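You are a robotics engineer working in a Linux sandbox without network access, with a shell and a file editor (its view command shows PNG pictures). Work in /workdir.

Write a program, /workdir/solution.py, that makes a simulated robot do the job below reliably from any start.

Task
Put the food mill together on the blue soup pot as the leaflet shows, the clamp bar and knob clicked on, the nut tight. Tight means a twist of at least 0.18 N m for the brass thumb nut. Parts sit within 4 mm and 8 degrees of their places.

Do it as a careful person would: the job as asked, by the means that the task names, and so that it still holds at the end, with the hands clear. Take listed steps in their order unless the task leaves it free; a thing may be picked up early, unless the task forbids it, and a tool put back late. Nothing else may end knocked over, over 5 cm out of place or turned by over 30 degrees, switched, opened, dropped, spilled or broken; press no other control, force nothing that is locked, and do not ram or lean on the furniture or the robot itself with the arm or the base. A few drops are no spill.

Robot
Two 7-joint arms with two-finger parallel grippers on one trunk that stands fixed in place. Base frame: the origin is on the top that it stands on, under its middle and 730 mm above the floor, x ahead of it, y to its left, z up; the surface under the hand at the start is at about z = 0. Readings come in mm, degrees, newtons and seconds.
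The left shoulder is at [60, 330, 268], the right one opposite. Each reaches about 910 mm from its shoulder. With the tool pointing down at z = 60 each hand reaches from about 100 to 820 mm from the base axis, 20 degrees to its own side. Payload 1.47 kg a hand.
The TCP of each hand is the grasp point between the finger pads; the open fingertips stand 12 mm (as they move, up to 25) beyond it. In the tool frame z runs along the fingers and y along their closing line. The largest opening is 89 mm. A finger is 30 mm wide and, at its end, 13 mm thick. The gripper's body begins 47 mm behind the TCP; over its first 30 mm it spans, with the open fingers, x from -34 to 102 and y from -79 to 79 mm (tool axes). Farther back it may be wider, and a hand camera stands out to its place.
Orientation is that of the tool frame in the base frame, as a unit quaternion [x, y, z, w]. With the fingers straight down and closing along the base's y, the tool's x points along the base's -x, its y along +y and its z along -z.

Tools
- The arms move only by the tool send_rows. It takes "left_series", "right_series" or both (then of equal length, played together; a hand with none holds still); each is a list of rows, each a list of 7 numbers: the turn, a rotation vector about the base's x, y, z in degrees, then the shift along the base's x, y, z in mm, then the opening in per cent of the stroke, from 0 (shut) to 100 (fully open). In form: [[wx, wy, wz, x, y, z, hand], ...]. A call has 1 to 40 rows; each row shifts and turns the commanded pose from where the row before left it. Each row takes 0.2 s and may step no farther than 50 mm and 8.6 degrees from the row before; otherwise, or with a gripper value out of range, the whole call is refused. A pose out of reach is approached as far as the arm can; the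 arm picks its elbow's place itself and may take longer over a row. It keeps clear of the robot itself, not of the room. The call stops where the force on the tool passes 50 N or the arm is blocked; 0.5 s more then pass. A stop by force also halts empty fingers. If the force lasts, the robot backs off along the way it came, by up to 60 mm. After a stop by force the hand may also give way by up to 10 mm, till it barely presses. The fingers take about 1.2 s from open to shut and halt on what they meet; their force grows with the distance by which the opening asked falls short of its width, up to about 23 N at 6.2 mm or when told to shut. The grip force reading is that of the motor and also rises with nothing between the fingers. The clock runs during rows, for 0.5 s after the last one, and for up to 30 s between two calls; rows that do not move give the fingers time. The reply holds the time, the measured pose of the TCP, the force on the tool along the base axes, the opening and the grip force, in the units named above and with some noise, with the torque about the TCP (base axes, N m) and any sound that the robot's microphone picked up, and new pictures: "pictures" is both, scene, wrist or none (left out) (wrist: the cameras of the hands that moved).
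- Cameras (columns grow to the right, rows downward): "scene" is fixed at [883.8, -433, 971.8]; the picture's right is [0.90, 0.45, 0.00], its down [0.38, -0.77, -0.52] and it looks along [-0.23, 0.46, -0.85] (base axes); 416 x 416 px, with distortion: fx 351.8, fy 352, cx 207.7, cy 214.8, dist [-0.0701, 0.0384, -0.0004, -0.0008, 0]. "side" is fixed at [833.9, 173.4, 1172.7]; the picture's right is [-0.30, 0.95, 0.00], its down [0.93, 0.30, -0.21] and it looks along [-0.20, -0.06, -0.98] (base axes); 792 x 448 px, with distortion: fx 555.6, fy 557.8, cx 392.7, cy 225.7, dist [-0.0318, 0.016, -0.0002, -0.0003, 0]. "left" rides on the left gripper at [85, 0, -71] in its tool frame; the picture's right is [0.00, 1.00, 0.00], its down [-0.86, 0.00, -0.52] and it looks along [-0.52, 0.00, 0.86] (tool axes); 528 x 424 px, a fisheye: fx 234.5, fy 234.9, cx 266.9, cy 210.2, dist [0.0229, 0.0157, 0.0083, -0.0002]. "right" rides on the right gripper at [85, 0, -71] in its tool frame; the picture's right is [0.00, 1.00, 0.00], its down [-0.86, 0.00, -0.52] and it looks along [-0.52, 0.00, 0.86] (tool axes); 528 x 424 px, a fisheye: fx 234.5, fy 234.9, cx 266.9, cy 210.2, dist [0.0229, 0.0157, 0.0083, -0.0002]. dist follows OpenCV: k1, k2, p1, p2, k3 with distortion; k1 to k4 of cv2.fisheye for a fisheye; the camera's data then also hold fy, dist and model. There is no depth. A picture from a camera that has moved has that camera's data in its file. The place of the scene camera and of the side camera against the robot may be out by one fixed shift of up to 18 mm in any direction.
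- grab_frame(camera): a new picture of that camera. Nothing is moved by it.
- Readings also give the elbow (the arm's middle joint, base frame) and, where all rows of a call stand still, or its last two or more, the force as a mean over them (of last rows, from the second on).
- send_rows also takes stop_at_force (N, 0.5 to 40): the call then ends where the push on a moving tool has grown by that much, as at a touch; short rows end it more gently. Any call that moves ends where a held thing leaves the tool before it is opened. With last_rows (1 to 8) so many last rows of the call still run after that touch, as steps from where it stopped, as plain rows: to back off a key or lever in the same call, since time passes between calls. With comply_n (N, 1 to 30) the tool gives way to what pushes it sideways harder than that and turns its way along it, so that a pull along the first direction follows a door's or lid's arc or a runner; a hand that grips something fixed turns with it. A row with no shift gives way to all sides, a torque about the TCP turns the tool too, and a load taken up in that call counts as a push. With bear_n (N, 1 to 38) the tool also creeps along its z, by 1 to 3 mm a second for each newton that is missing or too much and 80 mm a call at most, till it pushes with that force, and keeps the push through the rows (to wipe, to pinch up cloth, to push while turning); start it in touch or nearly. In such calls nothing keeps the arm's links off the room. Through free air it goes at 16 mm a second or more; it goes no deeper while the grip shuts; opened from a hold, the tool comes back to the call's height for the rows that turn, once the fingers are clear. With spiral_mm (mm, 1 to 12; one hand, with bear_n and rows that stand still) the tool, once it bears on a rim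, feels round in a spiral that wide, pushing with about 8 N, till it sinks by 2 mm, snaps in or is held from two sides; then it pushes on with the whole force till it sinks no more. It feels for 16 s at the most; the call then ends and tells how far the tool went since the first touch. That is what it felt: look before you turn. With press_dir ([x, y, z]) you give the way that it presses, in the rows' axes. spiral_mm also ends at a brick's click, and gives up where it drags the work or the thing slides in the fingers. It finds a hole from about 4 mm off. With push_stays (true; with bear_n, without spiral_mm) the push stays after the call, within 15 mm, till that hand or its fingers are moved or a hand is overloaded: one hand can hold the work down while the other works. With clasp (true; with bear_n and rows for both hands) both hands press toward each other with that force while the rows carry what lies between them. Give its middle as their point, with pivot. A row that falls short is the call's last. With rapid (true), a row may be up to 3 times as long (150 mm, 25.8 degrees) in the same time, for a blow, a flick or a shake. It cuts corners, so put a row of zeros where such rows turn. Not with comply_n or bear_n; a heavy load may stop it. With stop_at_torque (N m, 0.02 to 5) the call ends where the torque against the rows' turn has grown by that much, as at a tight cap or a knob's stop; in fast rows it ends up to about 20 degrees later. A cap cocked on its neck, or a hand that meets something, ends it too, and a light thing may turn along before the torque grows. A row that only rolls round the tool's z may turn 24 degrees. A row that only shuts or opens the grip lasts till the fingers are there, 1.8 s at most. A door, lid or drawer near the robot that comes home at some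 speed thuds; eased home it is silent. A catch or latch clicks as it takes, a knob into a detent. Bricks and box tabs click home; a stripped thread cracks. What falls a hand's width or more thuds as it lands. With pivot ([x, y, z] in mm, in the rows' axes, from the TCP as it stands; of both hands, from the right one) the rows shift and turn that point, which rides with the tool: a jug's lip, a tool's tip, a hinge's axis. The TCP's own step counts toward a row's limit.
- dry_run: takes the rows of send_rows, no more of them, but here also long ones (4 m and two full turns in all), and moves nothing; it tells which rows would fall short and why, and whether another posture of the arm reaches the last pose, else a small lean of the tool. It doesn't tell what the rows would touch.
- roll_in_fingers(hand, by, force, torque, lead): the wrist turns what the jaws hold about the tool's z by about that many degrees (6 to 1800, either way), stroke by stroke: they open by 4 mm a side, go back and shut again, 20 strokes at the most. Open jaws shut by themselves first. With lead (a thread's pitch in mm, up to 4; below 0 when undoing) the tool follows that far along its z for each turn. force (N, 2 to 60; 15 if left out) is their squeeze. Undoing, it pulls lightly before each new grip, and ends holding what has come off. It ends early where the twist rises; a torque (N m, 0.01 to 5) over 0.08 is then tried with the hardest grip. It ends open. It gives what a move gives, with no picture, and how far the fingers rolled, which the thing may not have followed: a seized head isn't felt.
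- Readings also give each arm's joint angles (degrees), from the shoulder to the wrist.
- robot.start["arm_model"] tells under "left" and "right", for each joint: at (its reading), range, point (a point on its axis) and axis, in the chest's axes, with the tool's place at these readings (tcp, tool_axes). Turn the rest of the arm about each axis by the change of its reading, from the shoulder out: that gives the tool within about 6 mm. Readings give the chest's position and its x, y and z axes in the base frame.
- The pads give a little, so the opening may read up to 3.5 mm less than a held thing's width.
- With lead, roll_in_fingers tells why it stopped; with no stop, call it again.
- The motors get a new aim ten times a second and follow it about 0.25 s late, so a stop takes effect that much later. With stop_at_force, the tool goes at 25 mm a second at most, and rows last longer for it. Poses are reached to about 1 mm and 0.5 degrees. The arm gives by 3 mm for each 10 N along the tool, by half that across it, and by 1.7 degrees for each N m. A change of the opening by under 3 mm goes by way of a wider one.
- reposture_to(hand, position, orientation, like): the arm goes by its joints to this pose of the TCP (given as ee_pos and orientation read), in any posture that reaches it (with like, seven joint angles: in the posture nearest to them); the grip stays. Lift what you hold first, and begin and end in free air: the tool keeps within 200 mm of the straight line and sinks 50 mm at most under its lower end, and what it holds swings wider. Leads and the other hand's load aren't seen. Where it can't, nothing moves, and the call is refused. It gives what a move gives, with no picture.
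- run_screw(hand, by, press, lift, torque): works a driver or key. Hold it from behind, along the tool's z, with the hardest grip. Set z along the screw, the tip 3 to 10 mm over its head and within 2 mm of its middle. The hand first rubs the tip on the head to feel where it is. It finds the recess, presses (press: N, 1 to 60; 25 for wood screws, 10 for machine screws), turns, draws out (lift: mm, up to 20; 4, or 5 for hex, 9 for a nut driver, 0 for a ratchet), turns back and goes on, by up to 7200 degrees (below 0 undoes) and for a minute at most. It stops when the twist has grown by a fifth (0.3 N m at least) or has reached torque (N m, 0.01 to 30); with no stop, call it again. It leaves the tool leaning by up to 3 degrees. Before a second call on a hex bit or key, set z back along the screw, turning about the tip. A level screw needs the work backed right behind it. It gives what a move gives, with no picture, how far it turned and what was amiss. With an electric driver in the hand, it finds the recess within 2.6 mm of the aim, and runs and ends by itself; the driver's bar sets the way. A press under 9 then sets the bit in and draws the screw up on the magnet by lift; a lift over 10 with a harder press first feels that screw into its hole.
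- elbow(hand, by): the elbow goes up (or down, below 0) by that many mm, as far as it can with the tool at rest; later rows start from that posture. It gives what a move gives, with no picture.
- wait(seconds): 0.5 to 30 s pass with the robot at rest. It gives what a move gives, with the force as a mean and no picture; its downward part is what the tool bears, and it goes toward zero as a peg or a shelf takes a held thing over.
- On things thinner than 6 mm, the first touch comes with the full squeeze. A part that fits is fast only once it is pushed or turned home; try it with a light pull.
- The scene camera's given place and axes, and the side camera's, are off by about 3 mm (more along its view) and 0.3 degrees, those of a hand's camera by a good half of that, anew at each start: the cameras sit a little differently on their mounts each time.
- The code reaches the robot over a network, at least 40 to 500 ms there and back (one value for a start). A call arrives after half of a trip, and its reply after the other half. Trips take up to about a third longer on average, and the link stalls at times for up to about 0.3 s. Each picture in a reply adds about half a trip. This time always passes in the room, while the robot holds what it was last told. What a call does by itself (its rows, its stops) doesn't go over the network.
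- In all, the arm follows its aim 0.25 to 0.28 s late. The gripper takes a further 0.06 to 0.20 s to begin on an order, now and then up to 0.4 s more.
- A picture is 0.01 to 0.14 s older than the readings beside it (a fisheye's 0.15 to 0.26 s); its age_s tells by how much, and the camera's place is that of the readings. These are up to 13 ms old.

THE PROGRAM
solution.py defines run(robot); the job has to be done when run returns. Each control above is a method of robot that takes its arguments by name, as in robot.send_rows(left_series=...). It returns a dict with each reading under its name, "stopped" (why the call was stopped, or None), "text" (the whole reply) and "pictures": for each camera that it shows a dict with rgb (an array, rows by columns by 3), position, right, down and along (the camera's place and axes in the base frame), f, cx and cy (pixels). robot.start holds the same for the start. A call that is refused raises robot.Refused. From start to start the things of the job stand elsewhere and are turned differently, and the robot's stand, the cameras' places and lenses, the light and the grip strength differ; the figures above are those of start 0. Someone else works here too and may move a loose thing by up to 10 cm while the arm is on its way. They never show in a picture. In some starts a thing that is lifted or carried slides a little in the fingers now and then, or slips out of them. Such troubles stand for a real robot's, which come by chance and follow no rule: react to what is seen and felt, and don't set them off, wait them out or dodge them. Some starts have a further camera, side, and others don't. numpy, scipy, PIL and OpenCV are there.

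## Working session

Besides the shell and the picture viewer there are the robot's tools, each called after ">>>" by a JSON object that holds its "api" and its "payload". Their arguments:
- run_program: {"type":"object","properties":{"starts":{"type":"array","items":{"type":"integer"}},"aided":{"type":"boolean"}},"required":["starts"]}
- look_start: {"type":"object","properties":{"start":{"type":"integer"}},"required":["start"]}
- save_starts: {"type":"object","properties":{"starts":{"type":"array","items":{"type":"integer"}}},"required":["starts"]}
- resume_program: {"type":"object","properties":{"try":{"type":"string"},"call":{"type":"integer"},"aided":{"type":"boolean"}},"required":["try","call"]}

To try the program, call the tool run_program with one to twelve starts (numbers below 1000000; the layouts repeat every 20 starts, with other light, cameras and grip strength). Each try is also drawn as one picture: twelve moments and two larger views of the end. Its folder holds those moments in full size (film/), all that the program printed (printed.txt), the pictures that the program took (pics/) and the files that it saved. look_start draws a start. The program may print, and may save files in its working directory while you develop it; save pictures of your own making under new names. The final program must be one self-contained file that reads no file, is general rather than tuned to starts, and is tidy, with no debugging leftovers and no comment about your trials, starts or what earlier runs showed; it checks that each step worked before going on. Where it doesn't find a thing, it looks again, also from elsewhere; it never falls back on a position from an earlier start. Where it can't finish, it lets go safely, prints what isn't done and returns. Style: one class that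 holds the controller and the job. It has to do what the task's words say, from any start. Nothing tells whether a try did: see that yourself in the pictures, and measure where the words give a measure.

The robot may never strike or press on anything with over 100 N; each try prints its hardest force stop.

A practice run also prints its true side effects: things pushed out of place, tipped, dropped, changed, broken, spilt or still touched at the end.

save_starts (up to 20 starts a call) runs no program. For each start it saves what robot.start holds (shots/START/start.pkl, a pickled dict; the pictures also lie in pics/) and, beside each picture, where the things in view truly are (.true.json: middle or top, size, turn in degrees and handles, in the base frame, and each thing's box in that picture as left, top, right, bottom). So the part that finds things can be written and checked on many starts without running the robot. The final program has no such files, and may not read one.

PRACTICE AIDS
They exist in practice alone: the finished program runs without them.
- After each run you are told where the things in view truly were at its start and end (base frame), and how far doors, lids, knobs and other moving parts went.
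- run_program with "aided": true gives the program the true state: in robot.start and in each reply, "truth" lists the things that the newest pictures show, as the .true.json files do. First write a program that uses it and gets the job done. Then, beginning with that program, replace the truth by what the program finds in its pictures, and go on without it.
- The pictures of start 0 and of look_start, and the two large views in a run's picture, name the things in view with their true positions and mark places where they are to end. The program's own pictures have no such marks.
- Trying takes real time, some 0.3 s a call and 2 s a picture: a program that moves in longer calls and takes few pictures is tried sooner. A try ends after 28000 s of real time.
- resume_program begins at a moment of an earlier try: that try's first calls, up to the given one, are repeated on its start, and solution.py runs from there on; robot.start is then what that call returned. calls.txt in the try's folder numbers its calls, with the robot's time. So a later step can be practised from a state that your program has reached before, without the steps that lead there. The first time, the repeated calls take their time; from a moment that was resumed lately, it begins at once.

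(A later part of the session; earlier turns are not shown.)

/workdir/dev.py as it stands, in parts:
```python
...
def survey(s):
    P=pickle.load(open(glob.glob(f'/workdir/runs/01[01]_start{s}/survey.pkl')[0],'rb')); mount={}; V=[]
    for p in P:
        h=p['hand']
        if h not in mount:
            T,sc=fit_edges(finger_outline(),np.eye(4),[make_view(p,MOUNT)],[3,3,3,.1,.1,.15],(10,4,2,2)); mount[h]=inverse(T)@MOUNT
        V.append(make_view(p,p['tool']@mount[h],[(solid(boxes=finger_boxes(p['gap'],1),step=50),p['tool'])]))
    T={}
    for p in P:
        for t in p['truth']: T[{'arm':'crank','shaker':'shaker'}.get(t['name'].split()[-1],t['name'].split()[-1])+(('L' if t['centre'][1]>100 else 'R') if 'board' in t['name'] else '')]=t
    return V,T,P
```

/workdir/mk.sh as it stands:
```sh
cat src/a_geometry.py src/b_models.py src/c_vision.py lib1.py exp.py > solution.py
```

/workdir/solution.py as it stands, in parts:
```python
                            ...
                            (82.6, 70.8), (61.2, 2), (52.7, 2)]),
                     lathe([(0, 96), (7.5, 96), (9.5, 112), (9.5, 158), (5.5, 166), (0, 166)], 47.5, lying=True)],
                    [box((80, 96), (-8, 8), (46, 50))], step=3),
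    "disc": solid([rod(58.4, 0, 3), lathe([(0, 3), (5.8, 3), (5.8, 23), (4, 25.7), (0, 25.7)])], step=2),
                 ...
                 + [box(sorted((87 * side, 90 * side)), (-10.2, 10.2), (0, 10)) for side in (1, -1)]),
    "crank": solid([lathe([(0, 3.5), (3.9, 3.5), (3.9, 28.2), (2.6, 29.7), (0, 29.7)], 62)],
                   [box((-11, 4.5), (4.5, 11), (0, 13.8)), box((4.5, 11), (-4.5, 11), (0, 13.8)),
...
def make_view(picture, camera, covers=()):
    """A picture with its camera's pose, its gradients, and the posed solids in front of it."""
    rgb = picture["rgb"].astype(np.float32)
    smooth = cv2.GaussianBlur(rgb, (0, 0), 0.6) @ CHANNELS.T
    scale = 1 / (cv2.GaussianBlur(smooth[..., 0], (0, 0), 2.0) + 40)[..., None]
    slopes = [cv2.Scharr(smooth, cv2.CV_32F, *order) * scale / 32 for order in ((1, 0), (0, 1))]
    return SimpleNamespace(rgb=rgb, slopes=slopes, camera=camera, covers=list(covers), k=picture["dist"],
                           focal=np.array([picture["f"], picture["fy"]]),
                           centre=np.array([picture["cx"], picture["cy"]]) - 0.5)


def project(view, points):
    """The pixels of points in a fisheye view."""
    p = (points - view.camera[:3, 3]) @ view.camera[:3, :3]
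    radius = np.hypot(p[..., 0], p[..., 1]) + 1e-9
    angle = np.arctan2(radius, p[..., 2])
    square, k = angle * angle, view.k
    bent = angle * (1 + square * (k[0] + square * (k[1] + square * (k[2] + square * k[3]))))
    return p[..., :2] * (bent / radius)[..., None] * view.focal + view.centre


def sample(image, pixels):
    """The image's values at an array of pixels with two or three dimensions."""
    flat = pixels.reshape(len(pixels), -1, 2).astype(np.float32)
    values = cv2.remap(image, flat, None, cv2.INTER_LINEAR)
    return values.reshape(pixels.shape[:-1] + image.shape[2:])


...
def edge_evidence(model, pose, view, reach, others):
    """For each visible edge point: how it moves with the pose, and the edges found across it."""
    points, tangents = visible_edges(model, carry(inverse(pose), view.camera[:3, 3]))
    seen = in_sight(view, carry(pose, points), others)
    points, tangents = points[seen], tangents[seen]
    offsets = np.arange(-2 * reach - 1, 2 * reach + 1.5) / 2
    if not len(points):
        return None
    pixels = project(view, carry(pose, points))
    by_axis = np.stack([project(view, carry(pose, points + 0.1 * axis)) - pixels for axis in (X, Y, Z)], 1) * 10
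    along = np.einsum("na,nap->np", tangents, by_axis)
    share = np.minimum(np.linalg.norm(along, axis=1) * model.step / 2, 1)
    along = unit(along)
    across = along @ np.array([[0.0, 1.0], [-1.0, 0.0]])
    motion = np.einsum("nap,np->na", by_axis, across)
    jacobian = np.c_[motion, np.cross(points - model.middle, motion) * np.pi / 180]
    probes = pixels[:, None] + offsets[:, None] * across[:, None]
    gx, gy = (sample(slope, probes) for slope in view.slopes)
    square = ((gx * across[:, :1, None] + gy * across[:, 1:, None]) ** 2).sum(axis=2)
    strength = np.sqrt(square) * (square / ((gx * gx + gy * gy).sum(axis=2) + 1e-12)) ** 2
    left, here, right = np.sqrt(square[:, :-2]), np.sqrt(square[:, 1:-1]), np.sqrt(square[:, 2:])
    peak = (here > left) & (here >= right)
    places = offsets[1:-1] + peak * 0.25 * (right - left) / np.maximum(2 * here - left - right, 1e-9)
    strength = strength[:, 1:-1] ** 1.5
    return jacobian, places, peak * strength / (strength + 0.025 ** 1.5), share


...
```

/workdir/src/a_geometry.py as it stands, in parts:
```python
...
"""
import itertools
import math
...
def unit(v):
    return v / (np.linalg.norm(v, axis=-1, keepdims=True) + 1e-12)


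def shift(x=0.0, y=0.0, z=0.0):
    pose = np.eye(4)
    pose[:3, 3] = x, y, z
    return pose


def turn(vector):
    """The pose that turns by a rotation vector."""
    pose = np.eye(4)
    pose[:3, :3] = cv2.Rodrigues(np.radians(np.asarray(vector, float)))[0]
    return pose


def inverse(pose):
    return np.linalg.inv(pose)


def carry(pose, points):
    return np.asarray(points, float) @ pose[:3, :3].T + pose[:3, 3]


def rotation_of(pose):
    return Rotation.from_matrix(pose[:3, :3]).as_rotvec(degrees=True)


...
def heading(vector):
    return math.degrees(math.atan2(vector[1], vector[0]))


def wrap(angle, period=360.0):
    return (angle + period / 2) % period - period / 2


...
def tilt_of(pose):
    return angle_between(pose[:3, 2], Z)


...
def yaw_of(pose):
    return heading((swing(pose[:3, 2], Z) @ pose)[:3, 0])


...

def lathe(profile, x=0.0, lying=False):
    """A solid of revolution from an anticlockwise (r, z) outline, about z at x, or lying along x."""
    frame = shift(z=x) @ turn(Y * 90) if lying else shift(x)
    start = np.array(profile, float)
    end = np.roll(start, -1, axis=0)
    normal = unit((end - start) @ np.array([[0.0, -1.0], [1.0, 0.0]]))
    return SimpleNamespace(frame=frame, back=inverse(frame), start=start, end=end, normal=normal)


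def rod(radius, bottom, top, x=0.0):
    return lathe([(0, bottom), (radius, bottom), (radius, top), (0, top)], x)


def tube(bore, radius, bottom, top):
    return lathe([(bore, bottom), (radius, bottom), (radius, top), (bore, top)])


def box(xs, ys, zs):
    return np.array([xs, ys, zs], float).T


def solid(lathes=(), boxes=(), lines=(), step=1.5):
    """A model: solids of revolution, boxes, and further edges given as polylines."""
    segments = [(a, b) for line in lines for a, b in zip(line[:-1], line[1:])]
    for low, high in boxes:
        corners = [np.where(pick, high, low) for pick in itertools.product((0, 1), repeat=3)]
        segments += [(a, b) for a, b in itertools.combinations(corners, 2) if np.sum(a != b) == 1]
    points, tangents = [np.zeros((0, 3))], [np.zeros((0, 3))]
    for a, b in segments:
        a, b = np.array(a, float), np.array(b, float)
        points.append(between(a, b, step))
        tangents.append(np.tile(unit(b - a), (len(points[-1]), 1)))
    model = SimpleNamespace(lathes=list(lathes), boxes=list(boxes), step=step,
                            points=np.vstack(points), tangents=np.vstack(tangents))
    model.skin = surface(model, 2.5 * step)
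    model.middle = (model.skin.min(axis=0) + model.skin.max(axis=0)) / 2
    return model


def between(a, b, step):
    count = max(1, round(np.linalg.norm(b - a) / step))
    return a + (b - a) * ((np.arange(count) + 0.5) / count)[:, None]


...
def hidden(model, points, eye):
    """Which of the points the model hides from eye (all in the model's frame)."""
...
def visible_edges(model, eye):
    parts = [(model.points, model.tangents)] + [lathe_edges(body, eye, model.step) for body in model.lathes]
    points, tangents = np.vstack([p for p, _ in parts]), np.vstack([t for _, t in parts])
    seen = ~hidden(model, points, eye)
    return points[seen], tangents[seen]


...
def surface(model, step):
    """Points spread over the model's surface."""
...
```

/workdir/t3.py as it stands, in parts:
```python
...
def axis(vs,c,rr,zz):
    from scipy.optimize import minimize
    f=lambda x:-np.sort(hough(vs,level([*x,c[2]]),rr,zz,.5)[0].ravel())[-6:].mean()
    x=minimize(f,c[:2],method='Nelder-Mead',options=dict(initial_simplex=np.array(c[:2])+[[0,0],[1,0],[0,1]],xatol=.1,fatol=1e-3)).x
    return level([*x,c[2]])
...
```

View /workdir/v/a.png

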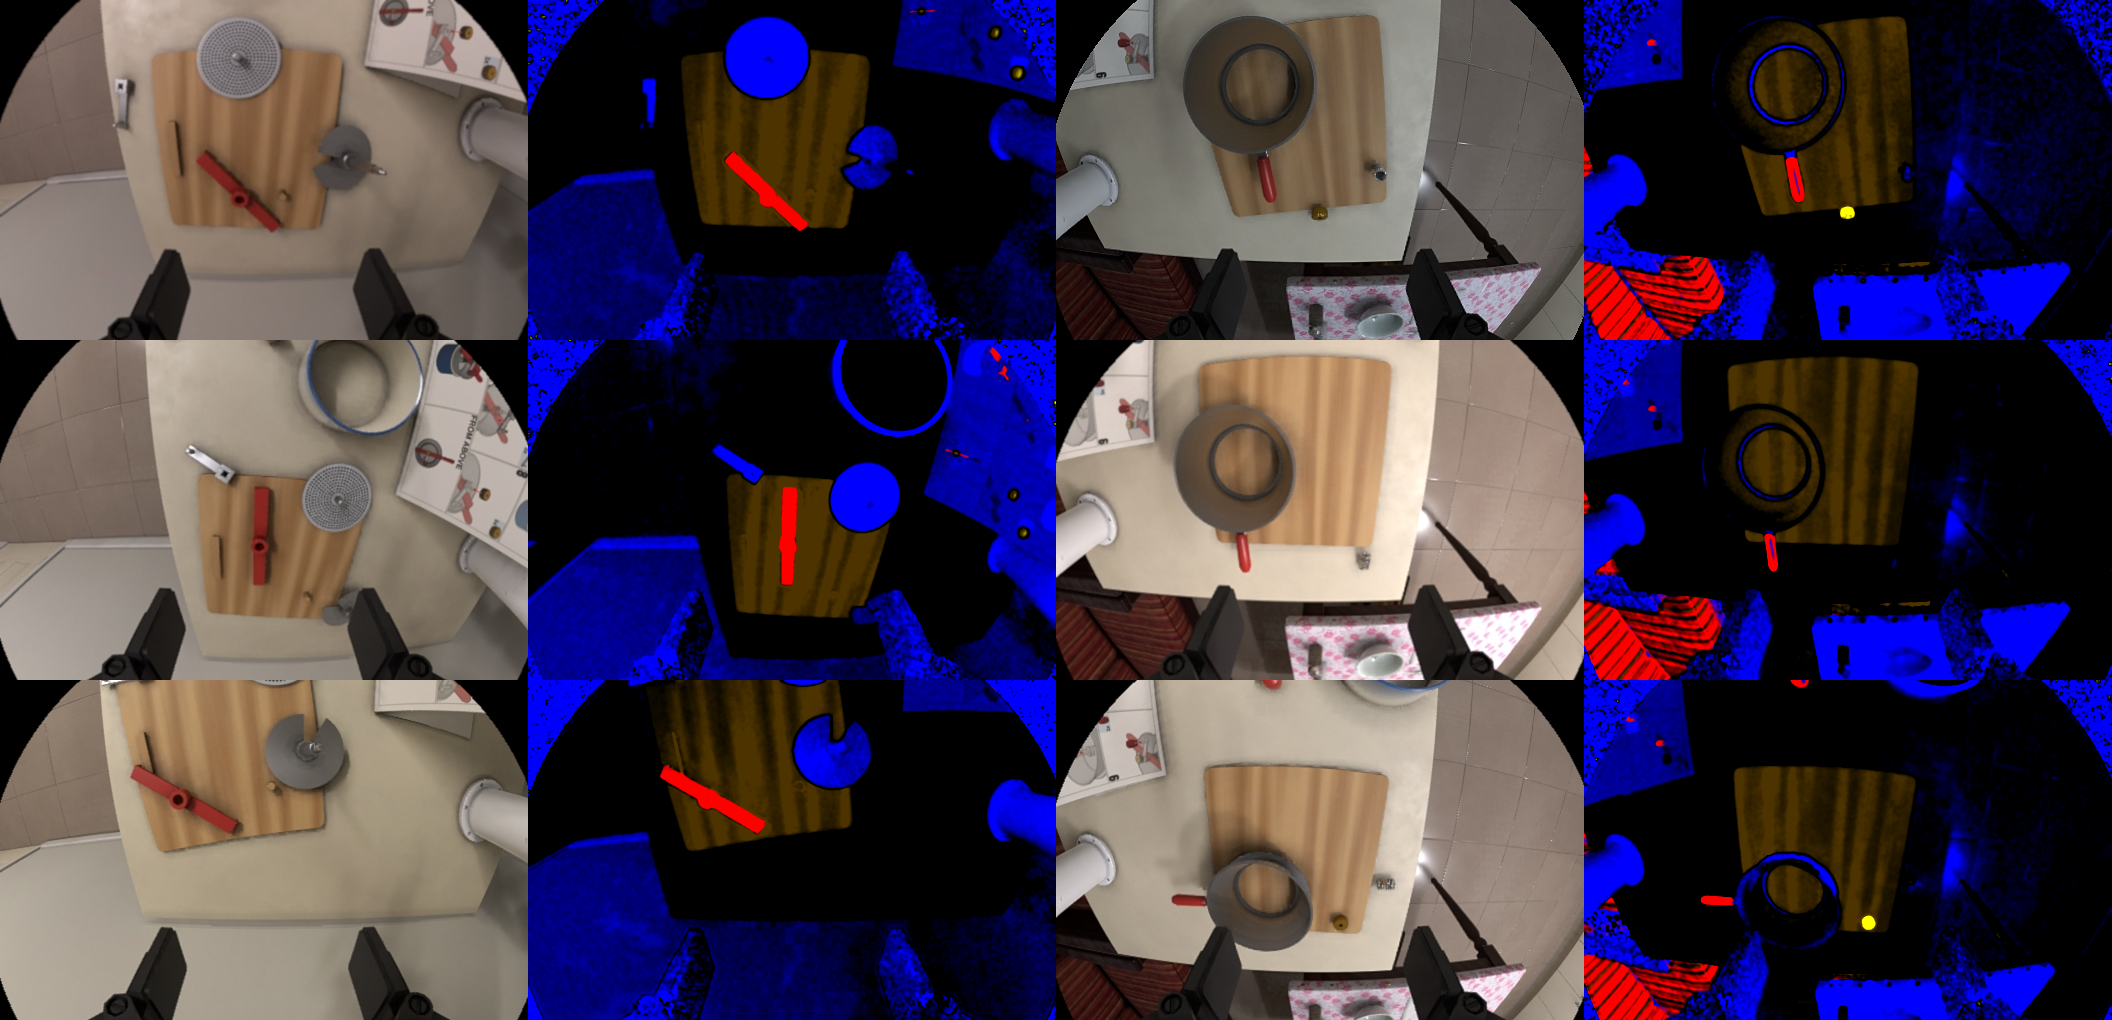

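```bash
cd /workdir && mkdir -p old && cp src/*.py old/ && python3 - <<'EOF'
s=open('src/a_geometry.py').read()
s=s.replace('''def solid(lathes=(), boxes=(), lines=(), step=1.5):
    """A model: solids of revolution, boxes, and further edges given as polylines."""''','''def solid(lathes=(), boxes=(), lines=(), sheet=(), step=1.5):
    """A model: solids of revolution, boxes, further edges as polylines, and points of a thin sheet."""''')
s=s.replace('''    model.skin = surface(model, 2.5 * step)
    model.middle = (model.skin.min(axis=0) + model.skin.max(axis=0)) / 2
''','''    model.skin = np.vstack([surface(model, 2.5 * step), *sheet])
    model.middle = (model.skin.min(axis=0) + model.skin.max(axis=0)) / 2
    model.radius = np.linalg.norm(model.skin - model.middle, axis=1).max()
''')
open('src/a_geometry.py','w').write(s)
EOF
cat > src/b_models.py <<'EOF'


# --------------------------------------------------------------------------------------- models

RED, BRASS, GREY, WOOD, BUSY = range(6, 11)
AROUND = range(0, 360, 15)


def fingertip(gap):
    """How far the fingertips stand beyond the TCP at this opening."""
    return math.sqrt(55.3 ** 2 - (gap / 2 - 9) ** 2) - 30.2


def finger_outline():
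    """Edges of the open fingers, in the tool's frame."""
    y, z = 44.6, fingertip(88.85)
    lines = [[(-12, y, z), (12, y, z)], [(-15.1, y, z - 3), (-15.1, y, z - 28)],
             [(15.2, y + 6.8, z - 2), (15.2, y + 6.8, z - 10)], [(15.2, y + 2.5, z - 1.1), (15.2, y + 5.8, z - 1.1)]]
    return solid(lines=[np.array(line) * (1, side, 1) for line in lines for side in (1, -1)], step=0.7)


def finger_boxes(gap, margin=0.0):
    y, z = gap / 2, fingertip(gap)
    half = [box((-15, 15), (y, y + 7), (z - 44, z)), box((-15, 15), (y + 7, y + 14), (z - 44, z - 13)),
            box((-19, 19), (y + 1, y + 24), (-47, z - 40))]
    return [np.sort(b * (1, side, 1), axis=0) + np.array([[-margin], [margin]]) for b in half for side in (1, -1)]


def blade(radius, count):
    """Points of the paddle's blade, which rises anticlockwise from the paddle's x axis."""
    angle = np.radians(np.linspace(0, 330.5, count))
    return np.c_[radius * np.cos(angle), radius * np.sin(angle), 2 + 3.4 * angle]


def card(height):
    """A level line across the leaflet's leaning card."""
    return between(np.array([-0.563 * height, -211, 2.3 + height]), np.array([-0.563 * height, 211, 2.3 + height]), 12)


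def turned(yaws, *rests):
    return [turn(Z * yaw) @ turn(rest) for rest in rests or [(0, 0, 0)] for yaw in yaws]


def kind(model, rests, colour=None, patch=lambda skin: skin):
    """Give a model the ways it may lie, and the colour that a patch of its skin shows."""
    model.rests, model.colour, model.patch = rests, colour, patch(model.skin)
    return model


UPRIGHT = turned([0])
BOARD = box((-139, 139), (-149.5, 149.5), (0, 8.5))
MODELS = {
    "counter": kind(solid(lines=[[(-400, -603, 0), (0, -603, 0), (0, 603, 0), (-400, 603, 0)]], step=8),
                    turned(np.arange(-3, 3.1, 0.5))),
    "leaflet": kind(solid(lines=[[(-148, -211, 265), (0, -211, 2.3), (0, 211, 2.3), (-148, 211, 265)]],
                          sheet=[card(height) for height in np.linspace(0, 263, 26)], step=6),
                    turned(np.arange(-24, 24.1, 1.5)), GREY, lambda skin: skin[skin[:, 2] < 40]),
    "board": kind(solid(boxes=[BOARD], step=6), turned(range(0, 180, 2)), WOOD, lambda skin: skin[skin[:, 2] > 8]),
    "fittings": kind(solid([lathe([(0, 9), (5.4, 9), (5.4, 29), (0, 29)], -64, 75)],
                           [box((104.5, 115.5), (-45.5, 45.5), (9, 14))]), UPRIGHT),
    "pot": kind(solid([lathe([(0, 0), (70.1, 0), (70.6, 88.8), (66.9, 88.4), (66.8, 5.5), (0, 5.5)])], step=3),
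                UPRIGHT, GREY, lambda skin: skin[skin[:, 2] > 88]),
    "hopper": kind(solid([lathe([(52.7, 0), (62, 0), (67, 19), (77.9, 19), (77.9, 21.5), (69.5, 21.5), (84.6, 68.6),
                                 (82.6, 70.8), (61.2, 2), (52.7, 2)]),
                          lathe([(0, 96), (7.5, 96), (9.5, 112), (9.5, 158), (5.5, 166), (0, 166)], 47.5, lying=True)],
                         [box((80, 96), (-8, 8), (46, 50))], step=3),
                   turned(range(0, 360, 6)), RED, lambda skin: skin[skin[:, 0] > 100]),
    "disc": kind(solid([rod(58.4, 0, 3), lathe([(0, 3), (5.8, 3), (5.8, 23), (4, 25.7), (0, 25.7)])], step=2),
                 UPRIGHT + turned(AROUND[::2], Y * 10, Y * 159), GREY),
    "paddle": kind(solid([rod(13, 10, 31), rod(6.25, 31, 88),
                          lathe([(0, 101.3), (3, 101.3), (3, 111.2), (1.7, 112.7), (0, 112.7)])],
                         [box((-3.8, 3.8), (-3.8, 3.8), (88, 101.3))], [[(13, 0, 2), *blade(54, 121), (11.3, -6.4, 21.6)]],
                         [blade(radius, radius) for radius in range(18, 54, 6)]),
                   turned(AROUND[::2], Y * 0, Y * 18, Y * -18, X * 18, X * -18) + turned(AROUND, Y * 116, Y * -116),
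                   GREY, lambda skin: skin[skin[:, 2] < 25]),
    "spring": kind(solid([tube(7.4, 9.4, 1, 29)], step=1), UPRIGHT + turned(AROUND[:12], Y * 90), BUSY),
    "bar": kind(solid([tube(7.5, 13.7, 9.5, 30.3)],
                      [box(sorted((9 * side, 90 * side)), (-10.7, 10.7), (10, 15.6)) for side in (1, -1)]
                      + [box(sorted((87 * side, 90 * side)), (-10.2, 10.2), (0, 10)) for side in (1, -1)]),
                turned(range(0, 180, 5), X * 0, X * 180) + turned(range(0, 360, 6), X * 90), RED),
    "crank": kind(solid([lathe([(0, 3.5), (3.9, 3.5), (3.9, 28.2), (2.6, 29.7), (0, 29.7)], 62)],
                        [box((-11, 4.5), (4.5, 11), (0, 13.8)), box((4.5, 11), (-4.5, 11), (0, 13.8)),
                         box((-4.5, 11), (-11, -4.5), (0, 13.8)), box((-11, -4.5), (-11, 4.5), (0, 13.8)),
                         box((11, 71.6), (-8, 8), (0, 3.5))], step=1),
                  turned(range(0, 360, 10), Y * 0, Y * 14, Y * -14, X * 25, X * -25, X * 90, X * -90, Y * 165), GREY),
    "nut": kind(solid([lathe([(3.15, 0), (13.2, 0), (13.2, 14.9), (12.7, 15.6), (3.15, 15.6)])], step=1),
                UPRIGHT + turned(AROUND[::3], Y * 30) + turned(AROUND[:12], Y * 90), BRASS),
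    "knob": kind(solid([lathe([(0, 0), (9, 0), (12.1, 10.6), (12.9, 22.3), (11.9, 33.1), (5.3, 37.7), (0, 38)])], step=1),
                 UPRIGHT + turned(AROUND, Y * 90), RED),
}
MOUNT = shift(85.15, 0, -70.25) @ turn(Y * -31.125) @ turn(Z * 90)
EOF
python3 - <<'EOF'
s=open('/workdir/src/a_geometry.py').read()
s=s.replace('''def lathe(profile, x=0.0, lying=False):
    """A solid of revolution from an anticlockwise (r, z) outline, about z at x, or lying along x."""
    frame = shift(z=x) @ turn(Y * 90) if lying else shift(x)''','''def lathe(profile, frame=shift()):
    """A solid of revolution from an anticlockwise (r, z) outline, about the frame's z."""''')
s=s.replace('''def rod(radius, bottom, top, x=0.0):
    return lathe([(0, bottom), (radius, bottom), (radius, top), (0, top)], x)''','''def rod(radius, bottom, top, frame=shift()):
    return lathe([(0, bottom), (radius, bottom), (radius, top), (0, top)], frame)''')
open('/workdir/src/a_geometry.py','w').write(s)
s=open('/workdir/src/b_models.py').read()
s=s.replace("lathe([(0, 9), (5.4, 9), (5.4, 29), (0, 29)], -64, 75)","rod(5.4, 9, 29, shift(-64, 75))")
s=s.replace("(0, 166)], 47.5, lying=True)]","(0, 166)],\n                                shift(z=47.5) @ turn(Y * 90))]")
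s=s.replace("(0, 29.7)], 62)]","(0, 29.7)], shift(62))]")
open('/workdir/src/b_models.py','w').write(s)
EOF
cat > src/c_vision.py <<'EOF'


# --------------------------------------------------------------------------------------- vision

CHANNELS = np.array([[1 / 3, 1 / 3, 1 / 3], [1.2, -1.2, 0], [0.8, 0.8, -1.6]], np.float32)
SPAN = 280


def slopes_of(rgb):
    """The gradients of brightness and colour along columns and rows, as shares of the brightness."""
    smooth = cv2.GaussianBlur(rgb, (0, 0), 0.6) @ CHANNELS.T
    scale = 1 / (cv2.GaussianBlur(smooth[..., 0], (0, 0), 2.0) + 40)[..., None]
    return [cv2.Scharr(smooth, cv2.CV_32F, *order) * scale / 32 for order in ((1, 0), (0, 1))]


def chroma_of(rgb):
    logs = np.log(cv2.GaussianBlur(rgb, (0, 0), 0.8) + 6)
    return logs[..., :2] - logs[..., 1:]


def make_view(picture, camera, covers=()):
    """A picture with its camera's pose, its gradients, and the posed solids in front of it."""
    rgb = picture["rgb"].astype(np.float32)
    return SimpleNamespace(rgb=rgb, slopes=slopes_of(rgb), camera=camera, eye=camera[:3, 3], covers=list(covers),
                           k=picture["dist"], focal=np.array([picture["f"], picture["fy"]]),
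                           centre=np.array([picture["cx"], picture["cy"]]) - 0.5, overhead=None)


def counter_chroma(views):
    """The counter's colour as the camera of these views renders it."""
    grid = np.stack(np.meshgrid(np.arange(280, 660, 8.0), np.arange(-450, 450, 8.0), 0), axis=-1).reshape(-1, 3)
    seen = np.vstack([sample(chroma_of(view.rgb), project(view, grid))[in_sight(view, grid)] for view in views])
    return np.median(seen[seen.sum(axis=1) < np.percentile(seen.sum(axis=1), 20) + 0.2], axis=0)


def add_colours(view, counter):
    """Give a view its maps of red, brass, grey, wood and fine texture."""
    warm, yellow = np.moveaxis(chroma_of(view.rgb) - counter.astype(np.float32), -1, 0)
    red = np.clip((warm - 0.45) / 0.3, 0, 1)
    brass = np.clip((yellow - 1.2 * warm - 0.2) / 0.25, 0, 1)
    grey = np.clip((-yellow - 0.02) / 0.07, 0, 1) * (1 - red)
    wood = np.clip((warm + yellow - 0.15) / 0.15, 0, 1) * (1 - red) * (1 - brass)
    gx, gy = (slope[..., 0] for slope in view.slopes)
    xx, xy, yy = (cv2.GaussianBlur(product, (0, 0), 2.5) for product in (gx * gx, gx * gy, gy * gy))
    weaker = np.sqrt(np.maximum(xx + yy - np.hypot(xx - yy, 2 * xy), 0) / 2)
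    busy = np.clip((weaker - 0.01) / 0.025, 0, 1) * (1 - red) * (1 - brass) * (1 - wood)
    view.colours = np.dstack([red, brass, grey, wood, busy])
    return view


def project(view, points):
    """The pixels of points in a fisheye view."""
    p = (points - view.eye) @ view.camera[:3, :3]
    radius = np.hypot(p[..., 0], p[..., 1]) + 1e-9
    angle = np.arctan2(radius, p[..., 2])
    square, k = angle * angle, view.k
    bent = angle * (1 + square * (k[0] + square * (k[1] + square * (k[2] + square * k[3]))))
    return p[..., :2] * (bent / radius)[..., None] * view.focal + view.centre


def sample(image, pixels):
    """The image's values at an array of pixels with two or three dimensions."""
    flat = pixels.reshape(len(pixels), -1, 2).astype(np.float32)
    values = cv2.remap(image, flat, None, cv2.INTER_LINEAR)
    return values.reshape(pixels.shape[:-1] + image.shape[2:])


def in_sight(view, points, others=()):
    """Which of the points lie in the picture, hidden by neither the view's covers nor the others."""
    pixels = project(view, points)
    seen = (np.linalg.norm(pixels - view.centre, axis=1) < 258) & (pixels[:, 1] > 4) & (pixels[:, 1] < 335)
    rays = unit(points - view.eye)
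    for model, pose in [*view.covers, *others]:
        towards = carry(pose, model.middle) - view.eye
        near = seen & (towards @ towards - (rays @ towards) ** 2 < model.radius ** 2 + 4)
        if near.any():
            back = inverse(pose)
            seen[near] = ~hidden(model, carry(back, points[near]), carry(back, view.eye))
    return seen


def edge_evidence(model, pose, view, reach, others, pivot):
    """For each visible edge point: how it moves with a shift and a turn, and the edges found across it."""
    points, tangents = visible_edges(model, carry(inverse(pose), view.eye))
    points, tangents = carry(pose, points), tangents @ pose[:3, :3].T
    seen = in_sight(view, points, others)
    if not seen.any():
        return None
    points, tangents = points[seen], tangents[seen]
    offsets = np.arange(-2 * reach - 1, 2 * reach + 1.5) / 2
    pixels = project(view, points)
    by_axis = (project(view, points[:, None] + 0.1 * np.eye(3)) - pixels[:, None]) * 10
    along = np.einsum("na,nap->np", tangents, by_axis)
    share = np.minimum(np.linalg.norm(along, axis=1) * model.step / 2, 1)
    across = unit(along) @ np.array([[0.0, 1.0], [-1.0, 0.0]])
    motion = np.einsum("nap,np->na", by_axis, across)
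    jacobian = np.c_[motion, np.cross(points - pivot, motion) * np.pi / 180]
    probes = pixels[:, None] + offsets[:, None] * across[:, None]
    gx, gy = (sample(slope, probes) for slope in view.slopes)
    square = ((gx * across[:, :1, None] + gy * across[:, 1:, None]) ** 2).sum(axis=2)
    strength = np.sqrt(square) * (square / ((gx * gx + gy * gy).sum(axis=2) + 1e-12)) ** 2
    left, here, right = np.sqrt(square[:, :-2]), np.sqrt(square[:, 1:-1]), np.sqrt(square[:, 2:])
    peak = (here > left) & (here >= right)
    places = offsets[1:-1] + peak * 0.25 * (right - left) / np.maximum(2 * here - left - right, 1e-9)
    strength = strength[:, 1:-1] ** 1.5
    return jacobian, places, peak * strength / (strength + 0.025 ** 1.5), share


def fit_together(things, views, spread, reaches=(8, 4, 2), others=(), frame=None):
    """Move posed models as one body onto the views' edges.

    spread: how far they may be off along and about the frame's axes (the base's, at the first thing's middle).
    Gives the motion and the share of their edges that the pictures bear out.
    """
    frame = shift(*carry(things[0][1], things[0][0].middle)) if frame is None else frame
    axes = np.kron(np.eye(2), frame[:3, :3])
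    prior = axes @ np.diag(1 / np.square(spread)) @ axes.T
    motion, total, score = np.eye(4), np.zeros(6), 0.0
    for reach in reaches:
        pivot = carry(motion, frame[:3, 3])
        moved = [(model, motion @ pose) for model, pose in things]
        found = [edge_evidence(*thing, view, reach, [*others, *moved[:i], *moved[i + 1:]], pivot)
                 for i, thing in enumerate(moved) for view in views]
        if not any(found):
            return motion, 0.0
        jacobian, places, strength, share = (np.concatenate(item) for item in zip(*filter(None, found)))
        change = np.zeros(6)
        for width in np.geomspace(reach / 2, max(reach / 5, 0.6), 8):
            belief = strength * np.exp(-0.5 * ((places - (jacobian @ change)[:, None]) / width) ** 2)
            mass = belief.sum(axis=1) + 1e-9
            weighted = jacobian.T * (share * mass / (mass + 0.25)) / (6 * width ** 2 + 2)
            change = np.linalg.solve(weighted @ jacobian + prior,
                                     weighted @ ((belief * places).sum(axis=1) / mass) - prior @ total)
        near = strength * np.exp(-0.5 * ((places - (jacobian @ change)[:, None]) / 0.8) ** 2)
        score = float(near.max(axis=1) @ share / (share.sum() + 5))
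        motion = shift(*(pivot + change[:3])) @ turn(change[3:]) @ shift(*-pivot) @ motion
        total += change
    return motion, score


def fit_edges(model, pose, views, spread, reaches=(8, 4, 2), others=(), frame=None):
    motion, score = fit_together([(model, pose)], views, spread, reaches, others, frame)
    return motion @ pose, score


def thinned(points, most):
    return points[np.linspace(0, len(points) - 1, min(most, len(points))).astype(int)]


def colour_share(model, pose, views, others=()):
    """How much of the model's patch shows its colour."""
    if model.colour is None:
        return 1.0
    patch = carry(pose, thinned(model.patch, 200))
    values = np.concatenate([sample(view.colours, project(view, patch))[in_sight(view, patch, others), model.colour - RED]
                             for view in views])
    return float(values.sum() / (len(values) + 10))


def overhead(view):
    """A view's edges in six directions and its colours, as a camera that looks straight down would see them."""
    if view.overhead is None:
        offsets = np.arange(-SPAN, SPAN + 1) / view.focal[0]
        rays = np.stack(np.meshgrid(offsets, offsets, -1.0, indexing="ij"), axis=-1)[:, :, 0]
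        pixels = project(view, view.eye + rays)
        gy, gx = slopes_of(sample(view.rgb, pixels))
        xx, xy, yy = ((a * b).sum(axis=2) for a, b in ((gx, gx), (gx, gy), (gy, gy)))
        edges = []
        for angle in np.radians(range(0, 180, 30)):
            square = np.maximum(xx * math.sin(angle) ** 2 - xy * math.sin(2 * angle) + yy * math.cos(angle) ** 2, 0)
            strength = square * (square / (xx + yy + 1e-12)) ** 6
            edges.append(strength / (strength + 0.02 ** 2))
        maps = np.dstack([*edges, sample(view.colours, pixels)])
        view.overhead = (maps * 255).astype(np.uint8), rays[::5, ::5]
    return view.overhead


def layer_maker(views, xs, ys, floor, others):
    """Gives a function from a height to the views' mean overhead maps on a level grid at that height."""
    sources = []
    for view in views:
        maps, rays = overhead(view)
        drop = view.eye[2] - floor
        free = in_sight(view, view.eye + rays.reshape(-1, 3) * drop, others).reshape(rays.shape[:2])
        weight = cv2.resize((free / (rays * rays).sum(axis=2) ** 2).astype(np.float32), maps.shape[:2]) / drop
        size = int((xs[1] - xs[0]) * view.focal[0] / drop) + 1 | 1
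        edges = cv2.dilate(maps[..., :RED].copy(), np.ones((size, size), np.uint8))
        sources.append((view, weight, np.moveaxis(np.dstack([edges, maps[..., RED:]]), -1, 0)))

    @functools.cache
    def layer(z):
        total, mass = np.zeros((BUSY + 1, len(xs), len(ys)), np.float32), np.full((len(xs), len(ys)), 2e-4, np.float32)
        for view, weight, maps in sources:
            scale = view.focal[0] / max(view.eye[2] - z, 1)
            rows, columns = (np.rint((axis - at) * scale + SPAN).astype(int) for axis, at in zip((xs, ys), view.eye))
            i, j = (slice(*np.searchsorted(index, (0, 2 * SPAN))) for index in (rows, columns))
            part = weight[rows[i]][:, columns[j]]
            total[:, i, j] += maps[:, rows[i]][:, :, columns[j]] * part
            mass[i, j] += part
        return (total / mass).astype(np.uint8)
    return layer


def marks(model, rest):
    """A model lying on z = 0 about the z axis: its pose, and its edges and colour as rows of x, y, z, channel."""
    skin = carry(rest, model.skin)
    pose = shift(*-carry(rest, model.middle)[:2], -skin[:, 2].min()) @ rest
    points, tangents = visible_edges(model, carry(inverse(pose), (1, 1, 400)))
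    tangents = tangents @ pose[:3, :3].T
    edges = np.c_[carry(pose, points), np.rint(np.arctan2(tangents[:, 1], tangents[:, 0]) * 6 / np.pi) % 6]
    groups = [thinned(edges[(np.abs(tangents[:, 2]) < 0.9) & (edges[:, 2] < 110)], 50)]
    if model.colour is not None:
        groups.append(np.insert(carry(pose, thinned(model.patch, 24)), 3, model.colour, axis=1))
    return pose, groups


def guesses(model, views, window, floor, others, count):
    """The poses, with their middles in a window ((x, x), (y, y)), that match the views best at a rough look."""
    cell, rim = max(3.0, model.step), int(model.radius / max(3.0, model.step)) + 2
    xs, ys = (np.arange(low - rim * cell, high + rim * cell, cell) for low, high in window)
    layer = layer_maker(views, xs, ys, floor, others)
    rows, columns, found = len(xs) - 2 * rim, len(ys) - 2 * rim, []
    for rest in model.rests:
        pose, groups = marks(model, rest)
        score = np.ones((rows, columns), np.float32)
        for group in groups:
            total = np.zeros((rows, columns), np.uint16)
            for i, j, z, channel in np.rint(group / (cell, cell, 4, 1)).astype(int) + (rim, rim, 0, 0):
                total += layer(floor + 4 * z)[channel, i:i + rows, j:j + columns]
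            score *= total / np.float32(255 * len(group)) + np.float32(0.1)
        for _ in range(3):
            i, j = np.unravel_index(score.argmax(), score.shape)
            found.append((score[i, j], shift(xs[i + rim], ys[j + rim], floor) @ pose))
            score[max(i - 8, 0):i + 9, max(j - 8, 0):j + 9] = 0
    chosen = []
    for _, pose in sorted(found, key=lambda item: -item[0]):
        close = [other for other in chosen if np.linalg.norm(carry(pose - other, model.middle)) < 25]
        if len(close) < count - 3 and len(chosen) < count and all(misfit(model, pose, other) > 1 for other in close):
            chosen.append(pose)
    return chosen


def misfit(model, a, b):
    """How far two poses of a model differ, in steps that an edge fit can bridge."""
    return max(np.linalg.norm(carry(a - b, model.middle)) / 8, np.linalg.norm(rotation_of(a @ inverse(b))) / 20)


def best_views(model, pose, views, others, count=3):
    """The views that show most of a model, and largest."""
    skin = carry(pose, thinned(model.skin, 60))
    worth = [in_sight(view, skin, others).mean() ** 2 / np.linalg.norm(skin[0] - view.eye) for view in views]
    return [views[i] for i in np.argsort(worth)[::-1][:count] if worth[i] > 0.15 * max(worth)]


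def refine(model, poses, views, spread, others=()):
    """Fit each of the poses; gives the best one and its score."""
    best = None, 0.0
    for pose in poses:
        useful = best_views(model, pose, views, others, 3 if model.radius < 150 else 8)
        if useful:
            pose, score = fit_edges(model, pose, useful, spread, (6, 4, 2, 2), others)
            score *= min(1, 0.1 + 1.4 * colour_share(model, pose, useful, others))
            best = (pose, score) if score > best[1] else best
    return best
EOF
sed -i 's/^import itertools/import functools\nimport itertools/' src/a_geometry.py
python3 - <<'EOF'
s=open('/workdir/dev.py').read()
s=s.replace("    T={}\n    for p in P:","    for k in (0,1):\n        c=counter_chroma(V[k::2]); [add_colours(v,c) for v in V[k::2]]\n    T={}\n    for p in P:")
open('/workdir/dev.py','w').write(s)
EOF
cat > t10.py <<'EOF'
from dev import *
FLAT=(8,8,.01,.01,.01,3); FREE=(6,6,6,12,12,12)
for s in map(int,sys.argv[1:]):
    V,T,P=survey(s); t0=time.time(); out=[]; oth=[]
    C,sc=refine(MODELS['counter'],guesses(MODELS['counter'],V,((420,640),(-150,150)),0,[],4),V,FLAT); out.append(f'counter {C[:2,3]} {yaw_of(C):.1f} {sc:.2f}')
    Lf,sc=refine(MODELS['leaflet'],guesses(MODELS['leaflet'],V,((100,330),(-350,400)),0,[],5),V,FLAT); t=T['leaflet']
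    out.append(f"leaf {carry(Lf,[-95.5,0,0])[:2]-t['centre'][:2]} {yaw_of(Lf)+90-t['yaw']:.1f} {sc:.2f}")
    oth.append((solid(boxes=[box((-3,0),(-211,211),(0,302))],step=50),Lf@turn(Y*-29.4)))
    W=((200,C[0,3]),(C[1,3]-603,C[1,3]+603))
    for k,w in (('L',(0,600)),('R',(-600,0))):
        B,sc=refine(MODELS['board'],guesses(MODELS['board'],V,(W[0],w),0,oth,4),V,FLAT); t=T['board'+k]
        f=[fit_edges(MODELS['fittings'],B@turn(Z*a),V,(1,1,.1,.01,.01,.1),(2,))[1] for a in (0,180)]
        out.append(f"board {B[:2,3]-t['centre'][:2]} {wrap(yaw_of(B)+90-t['yaw'],180):.1f} {sc:.2f} fit {np.array(f)}")
    print(s,' | '.join(out),round(time.time()-t0,1)); out=[]
    for n in ('pot','hopper','disc','paddle','bar','knob','nut','crank','spring'):
        t0=time.time(); m=MODELS[n]; G=guesses(m,V,W,4,oth,8); t1=time.time(); p,sc=refine(m,G,V,FREE,oth); t=T[n]
        e=carry(p,m.middle)-t['centre']; oth.append((m,p))
        ey=wrap(heading(p[:3,0])-t['yaw'],180 if n=='bar' else 360) if n in('hopper','paddle','bar','crank') else 0
        bad=np.linalg.norm(e)>5 or abs(tilt_of(p)-t['tilt'])>6 or abs(ey)>6
        out.append(f"{n} {sc:.2f} ({t1-t0:.1f}+{time.time()-t1:.1f}s)"+(f" BAD {e} tilt {tilt_of(p):.0f}/{t['tilt']} yaw {ey:.0f}" if bad else ''))
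    print('   ',' | '.join(out),flush=True)
EOF
OMP_NUM_THREADS=1 python3 t10.py 0 1
```

```text
0 counter [738.78  17.21] 0.0 0.52 | leaf [-0.52  0.14] 0.1 0.44 | board [ 0.21 -1.3 ] -0.4 0.64 fit [0.08 0.55] | board [0.18 0.27] -0.0 0.63 fit [0.07 0.21] 2.0
    pot 0.72 (0.2+0.1s) | hopper 0.51 (0.7+0.6s) | disc 0.84 (0.6+0.3s) | paddle 0.27 (1.4+0.5s) BAD [  173.67 -1119.23   -37.45] tilt 120/12 yaw -108 | bar 0.65 (0.8+0.4s) | knob 0.71 (0.4+0.2s) | nut 0.79 (0.4+0.2s) | crank 0.38 (1.3+0.5s) BAD [ -147.46 -1112.31   -18.09] tilt 90/6 yaw 7 | spring 0.55 (0.4+0.2s)
1 counter [738.3   12.64] -0.0 0.66 | leaf [ 1.77 -0.08] 0.3 0.51 | board [ 0.1  -0.45] 0.3 0.57 fit [0.1  0.49] | board [-0.3   0.37] -0.2 0.50 fit [0.06 0.19] 1.8
    pot 0.63 (0.2+0.1s) | hopper 0.38 (0.8+0.7s) | disc 0.81 (0.7+0.3s) | paddle 0.59 (1.4+0.5s) | bar 0.74 (0.8+0.5s) | knob 0.46 (0.5+0.3s) | nut 0.45 (0.4+0.2s) BAD [-1.94 -0.24  0.67] tilt 37/31 yaw 0 | crank 0.55 (1.4+0.5s) | spring 0.45 (0.4+0.2s) BAD [-3.08 -0.63  0.02] tilt 8/0 yaw 0
```

```bash
cd /workdir && sed -i 's/((420,640),(-150,150))/((420,640),(-300,300))/' t10.py && export OMP_NUM_THREADS=1 && (python3 t10.py 0 1 2 3 4 5 6 7 8 9 > v/o1 & python3 t10.py 10 11 12 13 14 15 16 17 18 19 > v/o2; wait); cat v/o1 v/o2 | sed -E 's/ \([0-9.+]+s\)//g; s/ \| board[^|]*//g'; cat v/o1 v/o2 | grep -o 'board[^|]*' | awk '{printf "%s; ", $0}' | sed 's/board//g; s/  */ /g'
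```

```text
0 counter [738.67 163.81] 0.0 0.66 | leaf [-0.52  0.14] 0.1 0.44| board [0.18 0.27] -0.0 0.63 fit [0.07 0.21] 2.0
    pot 0.72 | hopper 0.50 | disc 0.84 | paddle 0.44 | bar 0.65 | knob 0.71 | nut 0.79 | crank 0.27 | spring 0.55
1 counter [738.3   12.61] -0.0 0.66 | leaf [ 1.77 -0.08] 0.3 0.51| board [-0.3   0.37] -0.2 0.50 fit [0.06 0.19] 1.7
    pot 0.63 | hopper 0.38 | disc 0.81 | paddle 0.59 | bar 0.74 | knob 0.47 BAD [-157.96  583.91    9.2 ] tilt 10/85 yaw 0 | nut 0.45 BAD [-1.94 -0.24  0.68] tilt 37/31 yaw 0 | crank 0.55 | spring 0.45 BAD [-3.07 -0.64  0.01] tilt 8/0 yaw 0
2 counter [738.31 -35.29] 0.1 0.58 | leaf [ 0.67 -0.03] 0.5 0.54| board [-0.05  1.52] -0.0 0.39 fit [0.2  0.06] 1.8
    pot 0.49 | hopper 0.31 | disc 0.75 | paddle 0.61 | bar 0.73 | knob 0.48 BAD [ 14.35 436.81  -0.17] tilt 7/0 yaw 0 | nut 0.43 | crank 0.43 BAD [-9.39  6.29  7.12] tilt 6/0 yaw 1 | spring 0.43 BAD [ 2.45  1.73 -7.37] tilt 5/0 yaw 0
3 counter [689.26  12.77] 0.0 0.69 | leaf [2.12 1.06] 0.5 0.44| board [ 0.51 -0.14] -0.4 0.59 fit [0.08 0.11] 2.0
    pot 0.66 | hopper 0.59 | disc 0.76 | paddle 0.22 BAD [  178.02 -1057.     -28.95] tilt 121/21 yaw -137 | bar 0.68 | knob 0.47 | nut 0.54 | crank 0.29 | spring 0.45
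4 counter [738.93 -36.97] 0.2 0.57 | leaf [2.34 0.4 ] 0.1 0.54| board [-0.28 -0.26] 0.2 0.45 fit [0.18 0.05] 1.9
    pot 0.60 | hopper 0.45 | disc 0.75 | paddle 0.64 | bar 0.57 | knob 0.45 | nut 0.38 BAD [ 0.15 -0.28 -0.26] tilt 31/0 yaw 0 | crank 0.52 | spring 0.41
5 counter [739.22  15.55] -0.0 0.62 | leaf [-0.78 -0.99] 0.8 0.59| board [0.17 0.9 ] -0.2 0.61 fit [0.03 0.06] 2.1
    pot 0.65 | hopper 0.63 | disc 0.77 | paddle 0.45 | bar 0.64 | knob 0.39 | nut 0.47 | crank 0.54 | spring 0.57
6 counter [738.03 -34.79] 0.0 0.61 | leaf [ 0.84 -0.27] -1.1 0.55| board [-0.6  2. ] 0.1 0.49 fit [0.2  0.07] 2.0
    pot 0.62 | hopper 0.41 | disc 0.80 | paddle 0.57 | bar 0.72 | knob 0.53 BAD [ -5.03 423.27  11.38] tilt 4/83 yaw 0 | nut 0.70 | crank 0.54 | spring 0.48
7 counter [738.61 113.92] 0.1 0.64 | leaf [0.52 0.35] 0.1 0.60| board [0.04 0.96] 0.4 0.48 fit [0.07 0.11] 2.0
    pot 0.64 | hopper 0.55 | disc 0.82 | paddle 0.53 | bar 0.53 | knob 0.47 | nut 0.60 BAD [ 1.3  -0.6  -3.33] tilt 6/0 yaw 0 | crank 0.28 BAD [ -67.55 -993.3     9.17] tilt 168/12 yaw -117 | spring 0.51
8 counter [738.53  64.44] 0.1 0.65 | leaf [ 1.99 -0.38] -0.2 0.40| board [0.81 0.46] -0.0 0.52 fit [0.07 0.2 ] 1.9
    pot 0.68 | hopper 0.51 | disc 0.83 | paddle 0.41 | bar 0.62 | knob 0.46 BAD [ 71.15 113.24  -1.22] tilt 12/0 yaw 0 | nut 0.68 BAD [ 0.95 -1.69 -1.82] tilt 6/0 yaw 0 | crank 0.20 | spring 0.53 BAD [-1.37 -0.61 -0.91] tilt 7/0 yaw 0
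9 counter [739.79  65.32] 0.1 0.62 | leaf [ 1.78 -1.25] 0.5 0.53| board [1.04 1.51] -0.1 0.51 fit [0.06 0.1 ] 1.8
    pot 0.74 | hopper 0.68 | disc 0.69 | paddle 0.42 | bar 0.68 | knob 0.50 | nut 0.62 | crank 0.30 BAD [ 1.44  0.55 -4.87] tilt 5/0 yaw 1 | spring 0.55
10 counter [739.05 -36.1 ] -0.0 0.68 | leaf [ 0.53 -0.42] -0.1 0.59| board [-0.38 -0.28] 0.2 0.53 fit [0.04 0.11] 2.0
    pot 0.67 | hopper 0.59 | disc 0.75 | paddle 0.57 | bar 0.69 | knob 0.58 | nut 0.63 | crank 0.38 | spring 0.53
11 counter [737.87  64.28] -0.1 0.63 | leaf [ 0.85 -0.09] 0.2 0.59| board [-0.9   0.04] -0.3 0.57 fit [0.06 0.17] 1.8
    pot 0.67 | hopper 0.56 | disc 0.78 | paddle 0.54 | bar 0.79 | knob 0.56 | nut 0.55 | crank 0.37 | spring 0.53
12 counter [739.76  63.56] 0.0 0.69 | leaf [2.33 0.02] -0.0 0.49| board [ 0.79 -0.72] -0.1 0.58 fit [0.06 0.06] 1.8
    pot 0.66 | hopper 0.60 | disc 0.80 | paddle 0.53 | bar 0.64 | knob 0.66 | nut 0.62 | crank 0.48 | spring 0.51
13 counter [738.38  64.45] 0.0 0.65 | leaf [ 1.44 -0.21] 0.3 0.59| board [-0.65  0.51] 0.0 0.50 fit [0.13 0.07] 2.0
    pot 0.64 | hopper 0.43 | disc 0.77 | paddle 0.23 BAD [  242.75 -1016.6    -35.93] tilt 118/16 yaw -52 | bar 0.73 | knob 0.42 | nut 0.55 | crank 0.56 | spring 0.47
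14 counter [738.43  65.  ] 0.0 0.63 | leaf [ 1.26 -0.38] -0.5 0.63| board [-0.15  0.4 ] 0.3 0.64 fit [0.06 0.04] 2.0
    pot 0.73 | hopper 0.64 | disc 0.65 | paddle 0.42 BAD [  43.5  -377.27   -9.93] tilt 3/0 yaw -25 | bar 0.75 | knob 0.69 | nut 0.73 | crank 0.28 BAD [-282.23 -149.39   13.32] tilt 17/0 yaw -40 | spring 0.58
15 counter [688.94  13.37] -0.2 0.72 | leaf [ 1.27 -0.42] -0.3 0.55| board [-0.91 -0.3 ] 0.1 0.62 fit [0.18 0.08] 2.0
    pot 0.73 | hopper 0.52 | disc 0.74 | paddle 0.60 | bar 0.73 | knob 0.50 BAD [-226.68  463.07    4.06] tilt 10/0 yaw 0 | nut 0.62 BAD [ 0.21 -0.81 -0.96] tilt 10/0 yaw 0 | crank 0.46 | spring 0.55
16 counter [739.11  60.84] -0.1 0.63 | leaf [ 2.15 -0.32] 0.1 0.40| board [-0.68 -1.09] 0.1 0.51 fit [0.07 0.05] 2.0
    pot 0.52 | hopper 0.45 | disc 0.76 | paddle 0.22 BAD [  200.76 -1034.14   -23.83] tilt 119/14 yaw -80 | bar 0.56 | knob 0.36 | nut 0.57 BAD [ 0.99  0.17 -1.59] tilt 7/0 yaw 0 | crank 0.45 | spring 0.50 BAD [-2.24 -1.98 -1.09] tilt 6/0 yaw 0
17 counter [739.01 -34.99] 0.0 0.61 | leaf [1.86 0.87] -0.4 0.51| board [0.59 1.52] 0.4 0.61 fit [0.06 0.11] 2.0
    pot 0.61 | hopper 0.55 | disc 0.72 | paddle 0.50 | bar 0.70 | knob 0.43 | nut 0.64 | crank 0.38 | spring 0.58
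18 counter [738.03 -34.53] 0.1 0.62 | leaf [1.28 0.7 ] 0.3 0.60| board [0.52 0.11] -0.2 0.48 fit [0.08 0.06] 1.9
    pot 0.65 BAD [ 3.24 -6.45 -1.29] tilt 1/0 yaw 0 | hopper 0.61 | disc 0.71 | paddle 0.60 | bar 0.74 | knob 0.35 BAD [ 72.77 337.3    6.18] tilt 4/0 yaw 0 | nut 0.60 | crank 0.46 | spring 0.62
19 counter [739.24  63.62] 0.0 0.68 | leaf [ 0.67 -0.34] -0.0 0.46| board [0.59 0.4 ] 0.4 0.59 fit [0.11 0.06] 1.8
    pot 0.65 | hopper 0.54 | disc 0.78 | paddle 0.58 | bar 0.72 | knob 0.37 | nut 0.74 BAD [ 2.02 -0.35 -3.26] tilt 10/0 yaw 0 | crank 0.41 | spring 0.48
 [ 0.21 -1.3 ] -0.4 0.64 fit [0.08 0.55] ; [0.18 0.27] -0.0 0.63 fit [0.07 0.21] 2.0; [ 0.1 -0.45] 0.3 0.57 fit [0.1 0.49] ; [-0.3 0.37] -0.2 0.50 fit [0.06 0.19] 1.7; [-0.69 -1.34] 0.0 0.55 fit [0.43 0.06] ; [-0.05 1.52] -0.0 0.39 fit [0.2 0.06] 1.8; [ 1.05 -0.01] -0.1 0.68 fit [0.51 0.15] ; [ 0.51 -0.14] -0.4 0.59 fit [0.08 0.11] 2.0; [-0.32 -0.41] -0.1 0.63 fit [0.09 0.53] ; [-0.28 -0.26] 0.2 0.45 fit [0.18 0.05] 1.9; [ 0.88 -0.64] 0.5 0.56 fit [0.46 0.08] ; [0.17 0.9 ] -0.2 0.61 fit [0.03 0.06] 2.1; [ 0.06 -0.36] 0.4 0.65 fit [0.49 0.14] ; [-0.6 2. ] 0.1 0.49 fit [0.2 0.07] 2.0; [ 0.23 -0.52] 0.3 0.65 fit [0.48 0.07] ; [0.04 0.96] 0.4 0.48 fit [0.07 0.11] 2.0; [ 0.29 -0.13] 0.3 0.62 fit [0.13 0.52] ; [0.81 0.46] -0.0 0.52 fit [0.07 0.2 ] 1.9; [ 0.59 -0.86] -0.2 0.51 fit [0.51 0.08] ; [1.04 1.51] -0.1 0.51 fit [0.06 0.1 ] 1.8; [ 0.58 -0.84] -0.0 0.54 fit [0.49 0.08] ; [-0.38 -0.28] 0.2 0.53 fit [0.04 0.11] 2.0; [ 0.21 -0.78] -0.0 0.55 fit [0.41 0.08] ; [-0.9 0.04] -0.3 0.57 fit [0.06 0.17] 1.8; [ 0.52 -0.6 ] 0.2 0.66 fit [0.52 0.17] ; [ 0.79 -0.72] -0.1 0.58 fit [0.06 0.06] 1.8; [ 0.29 -0.05] -0.4 0.59 fit [0.08 0.48] ; [-0.65 0.51] 0.0 0.50 fit [0.13 0.07] 2.0; [-0.21 -1.11] 0.1 0.65 fit [0.5 0.07] ;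 [-0.15 0.4 ] 0.3 0.64 fit [0.06 0.04] 2.0; [ 0.89 -0.29] -0.5 0.57 fit [0.37 0.12] ; [-0.91 -0.3 ] 0.1 0.62 fit [0.18 0.08] 2.0; [ 1.21 -1.17] 0.3 0.60 fit [0.46 0.06] ; [-0.68 -1.09] 0.1 0.51 fit [0.07 0.05] 2.0; [ 0.64 -0.96] 0.4 0.53 fit [0.43 0.11] ; [0.59 1.52] 0.4 0.61 fit [0.06 0.11] 2.0; [-1.41 -0.37] 0.1 0.55 fit [0.54 0.09] ; [0.52 0.11] -0.2 0.48 fit [0.08 0.06] 1.9; [ 0.93 -0.38] -0.3 0.55 fit [0.51 0.08] ; [0.59 0.4 ] 0.4 0.59 fit [0.11 0.06] 1.8; 
```

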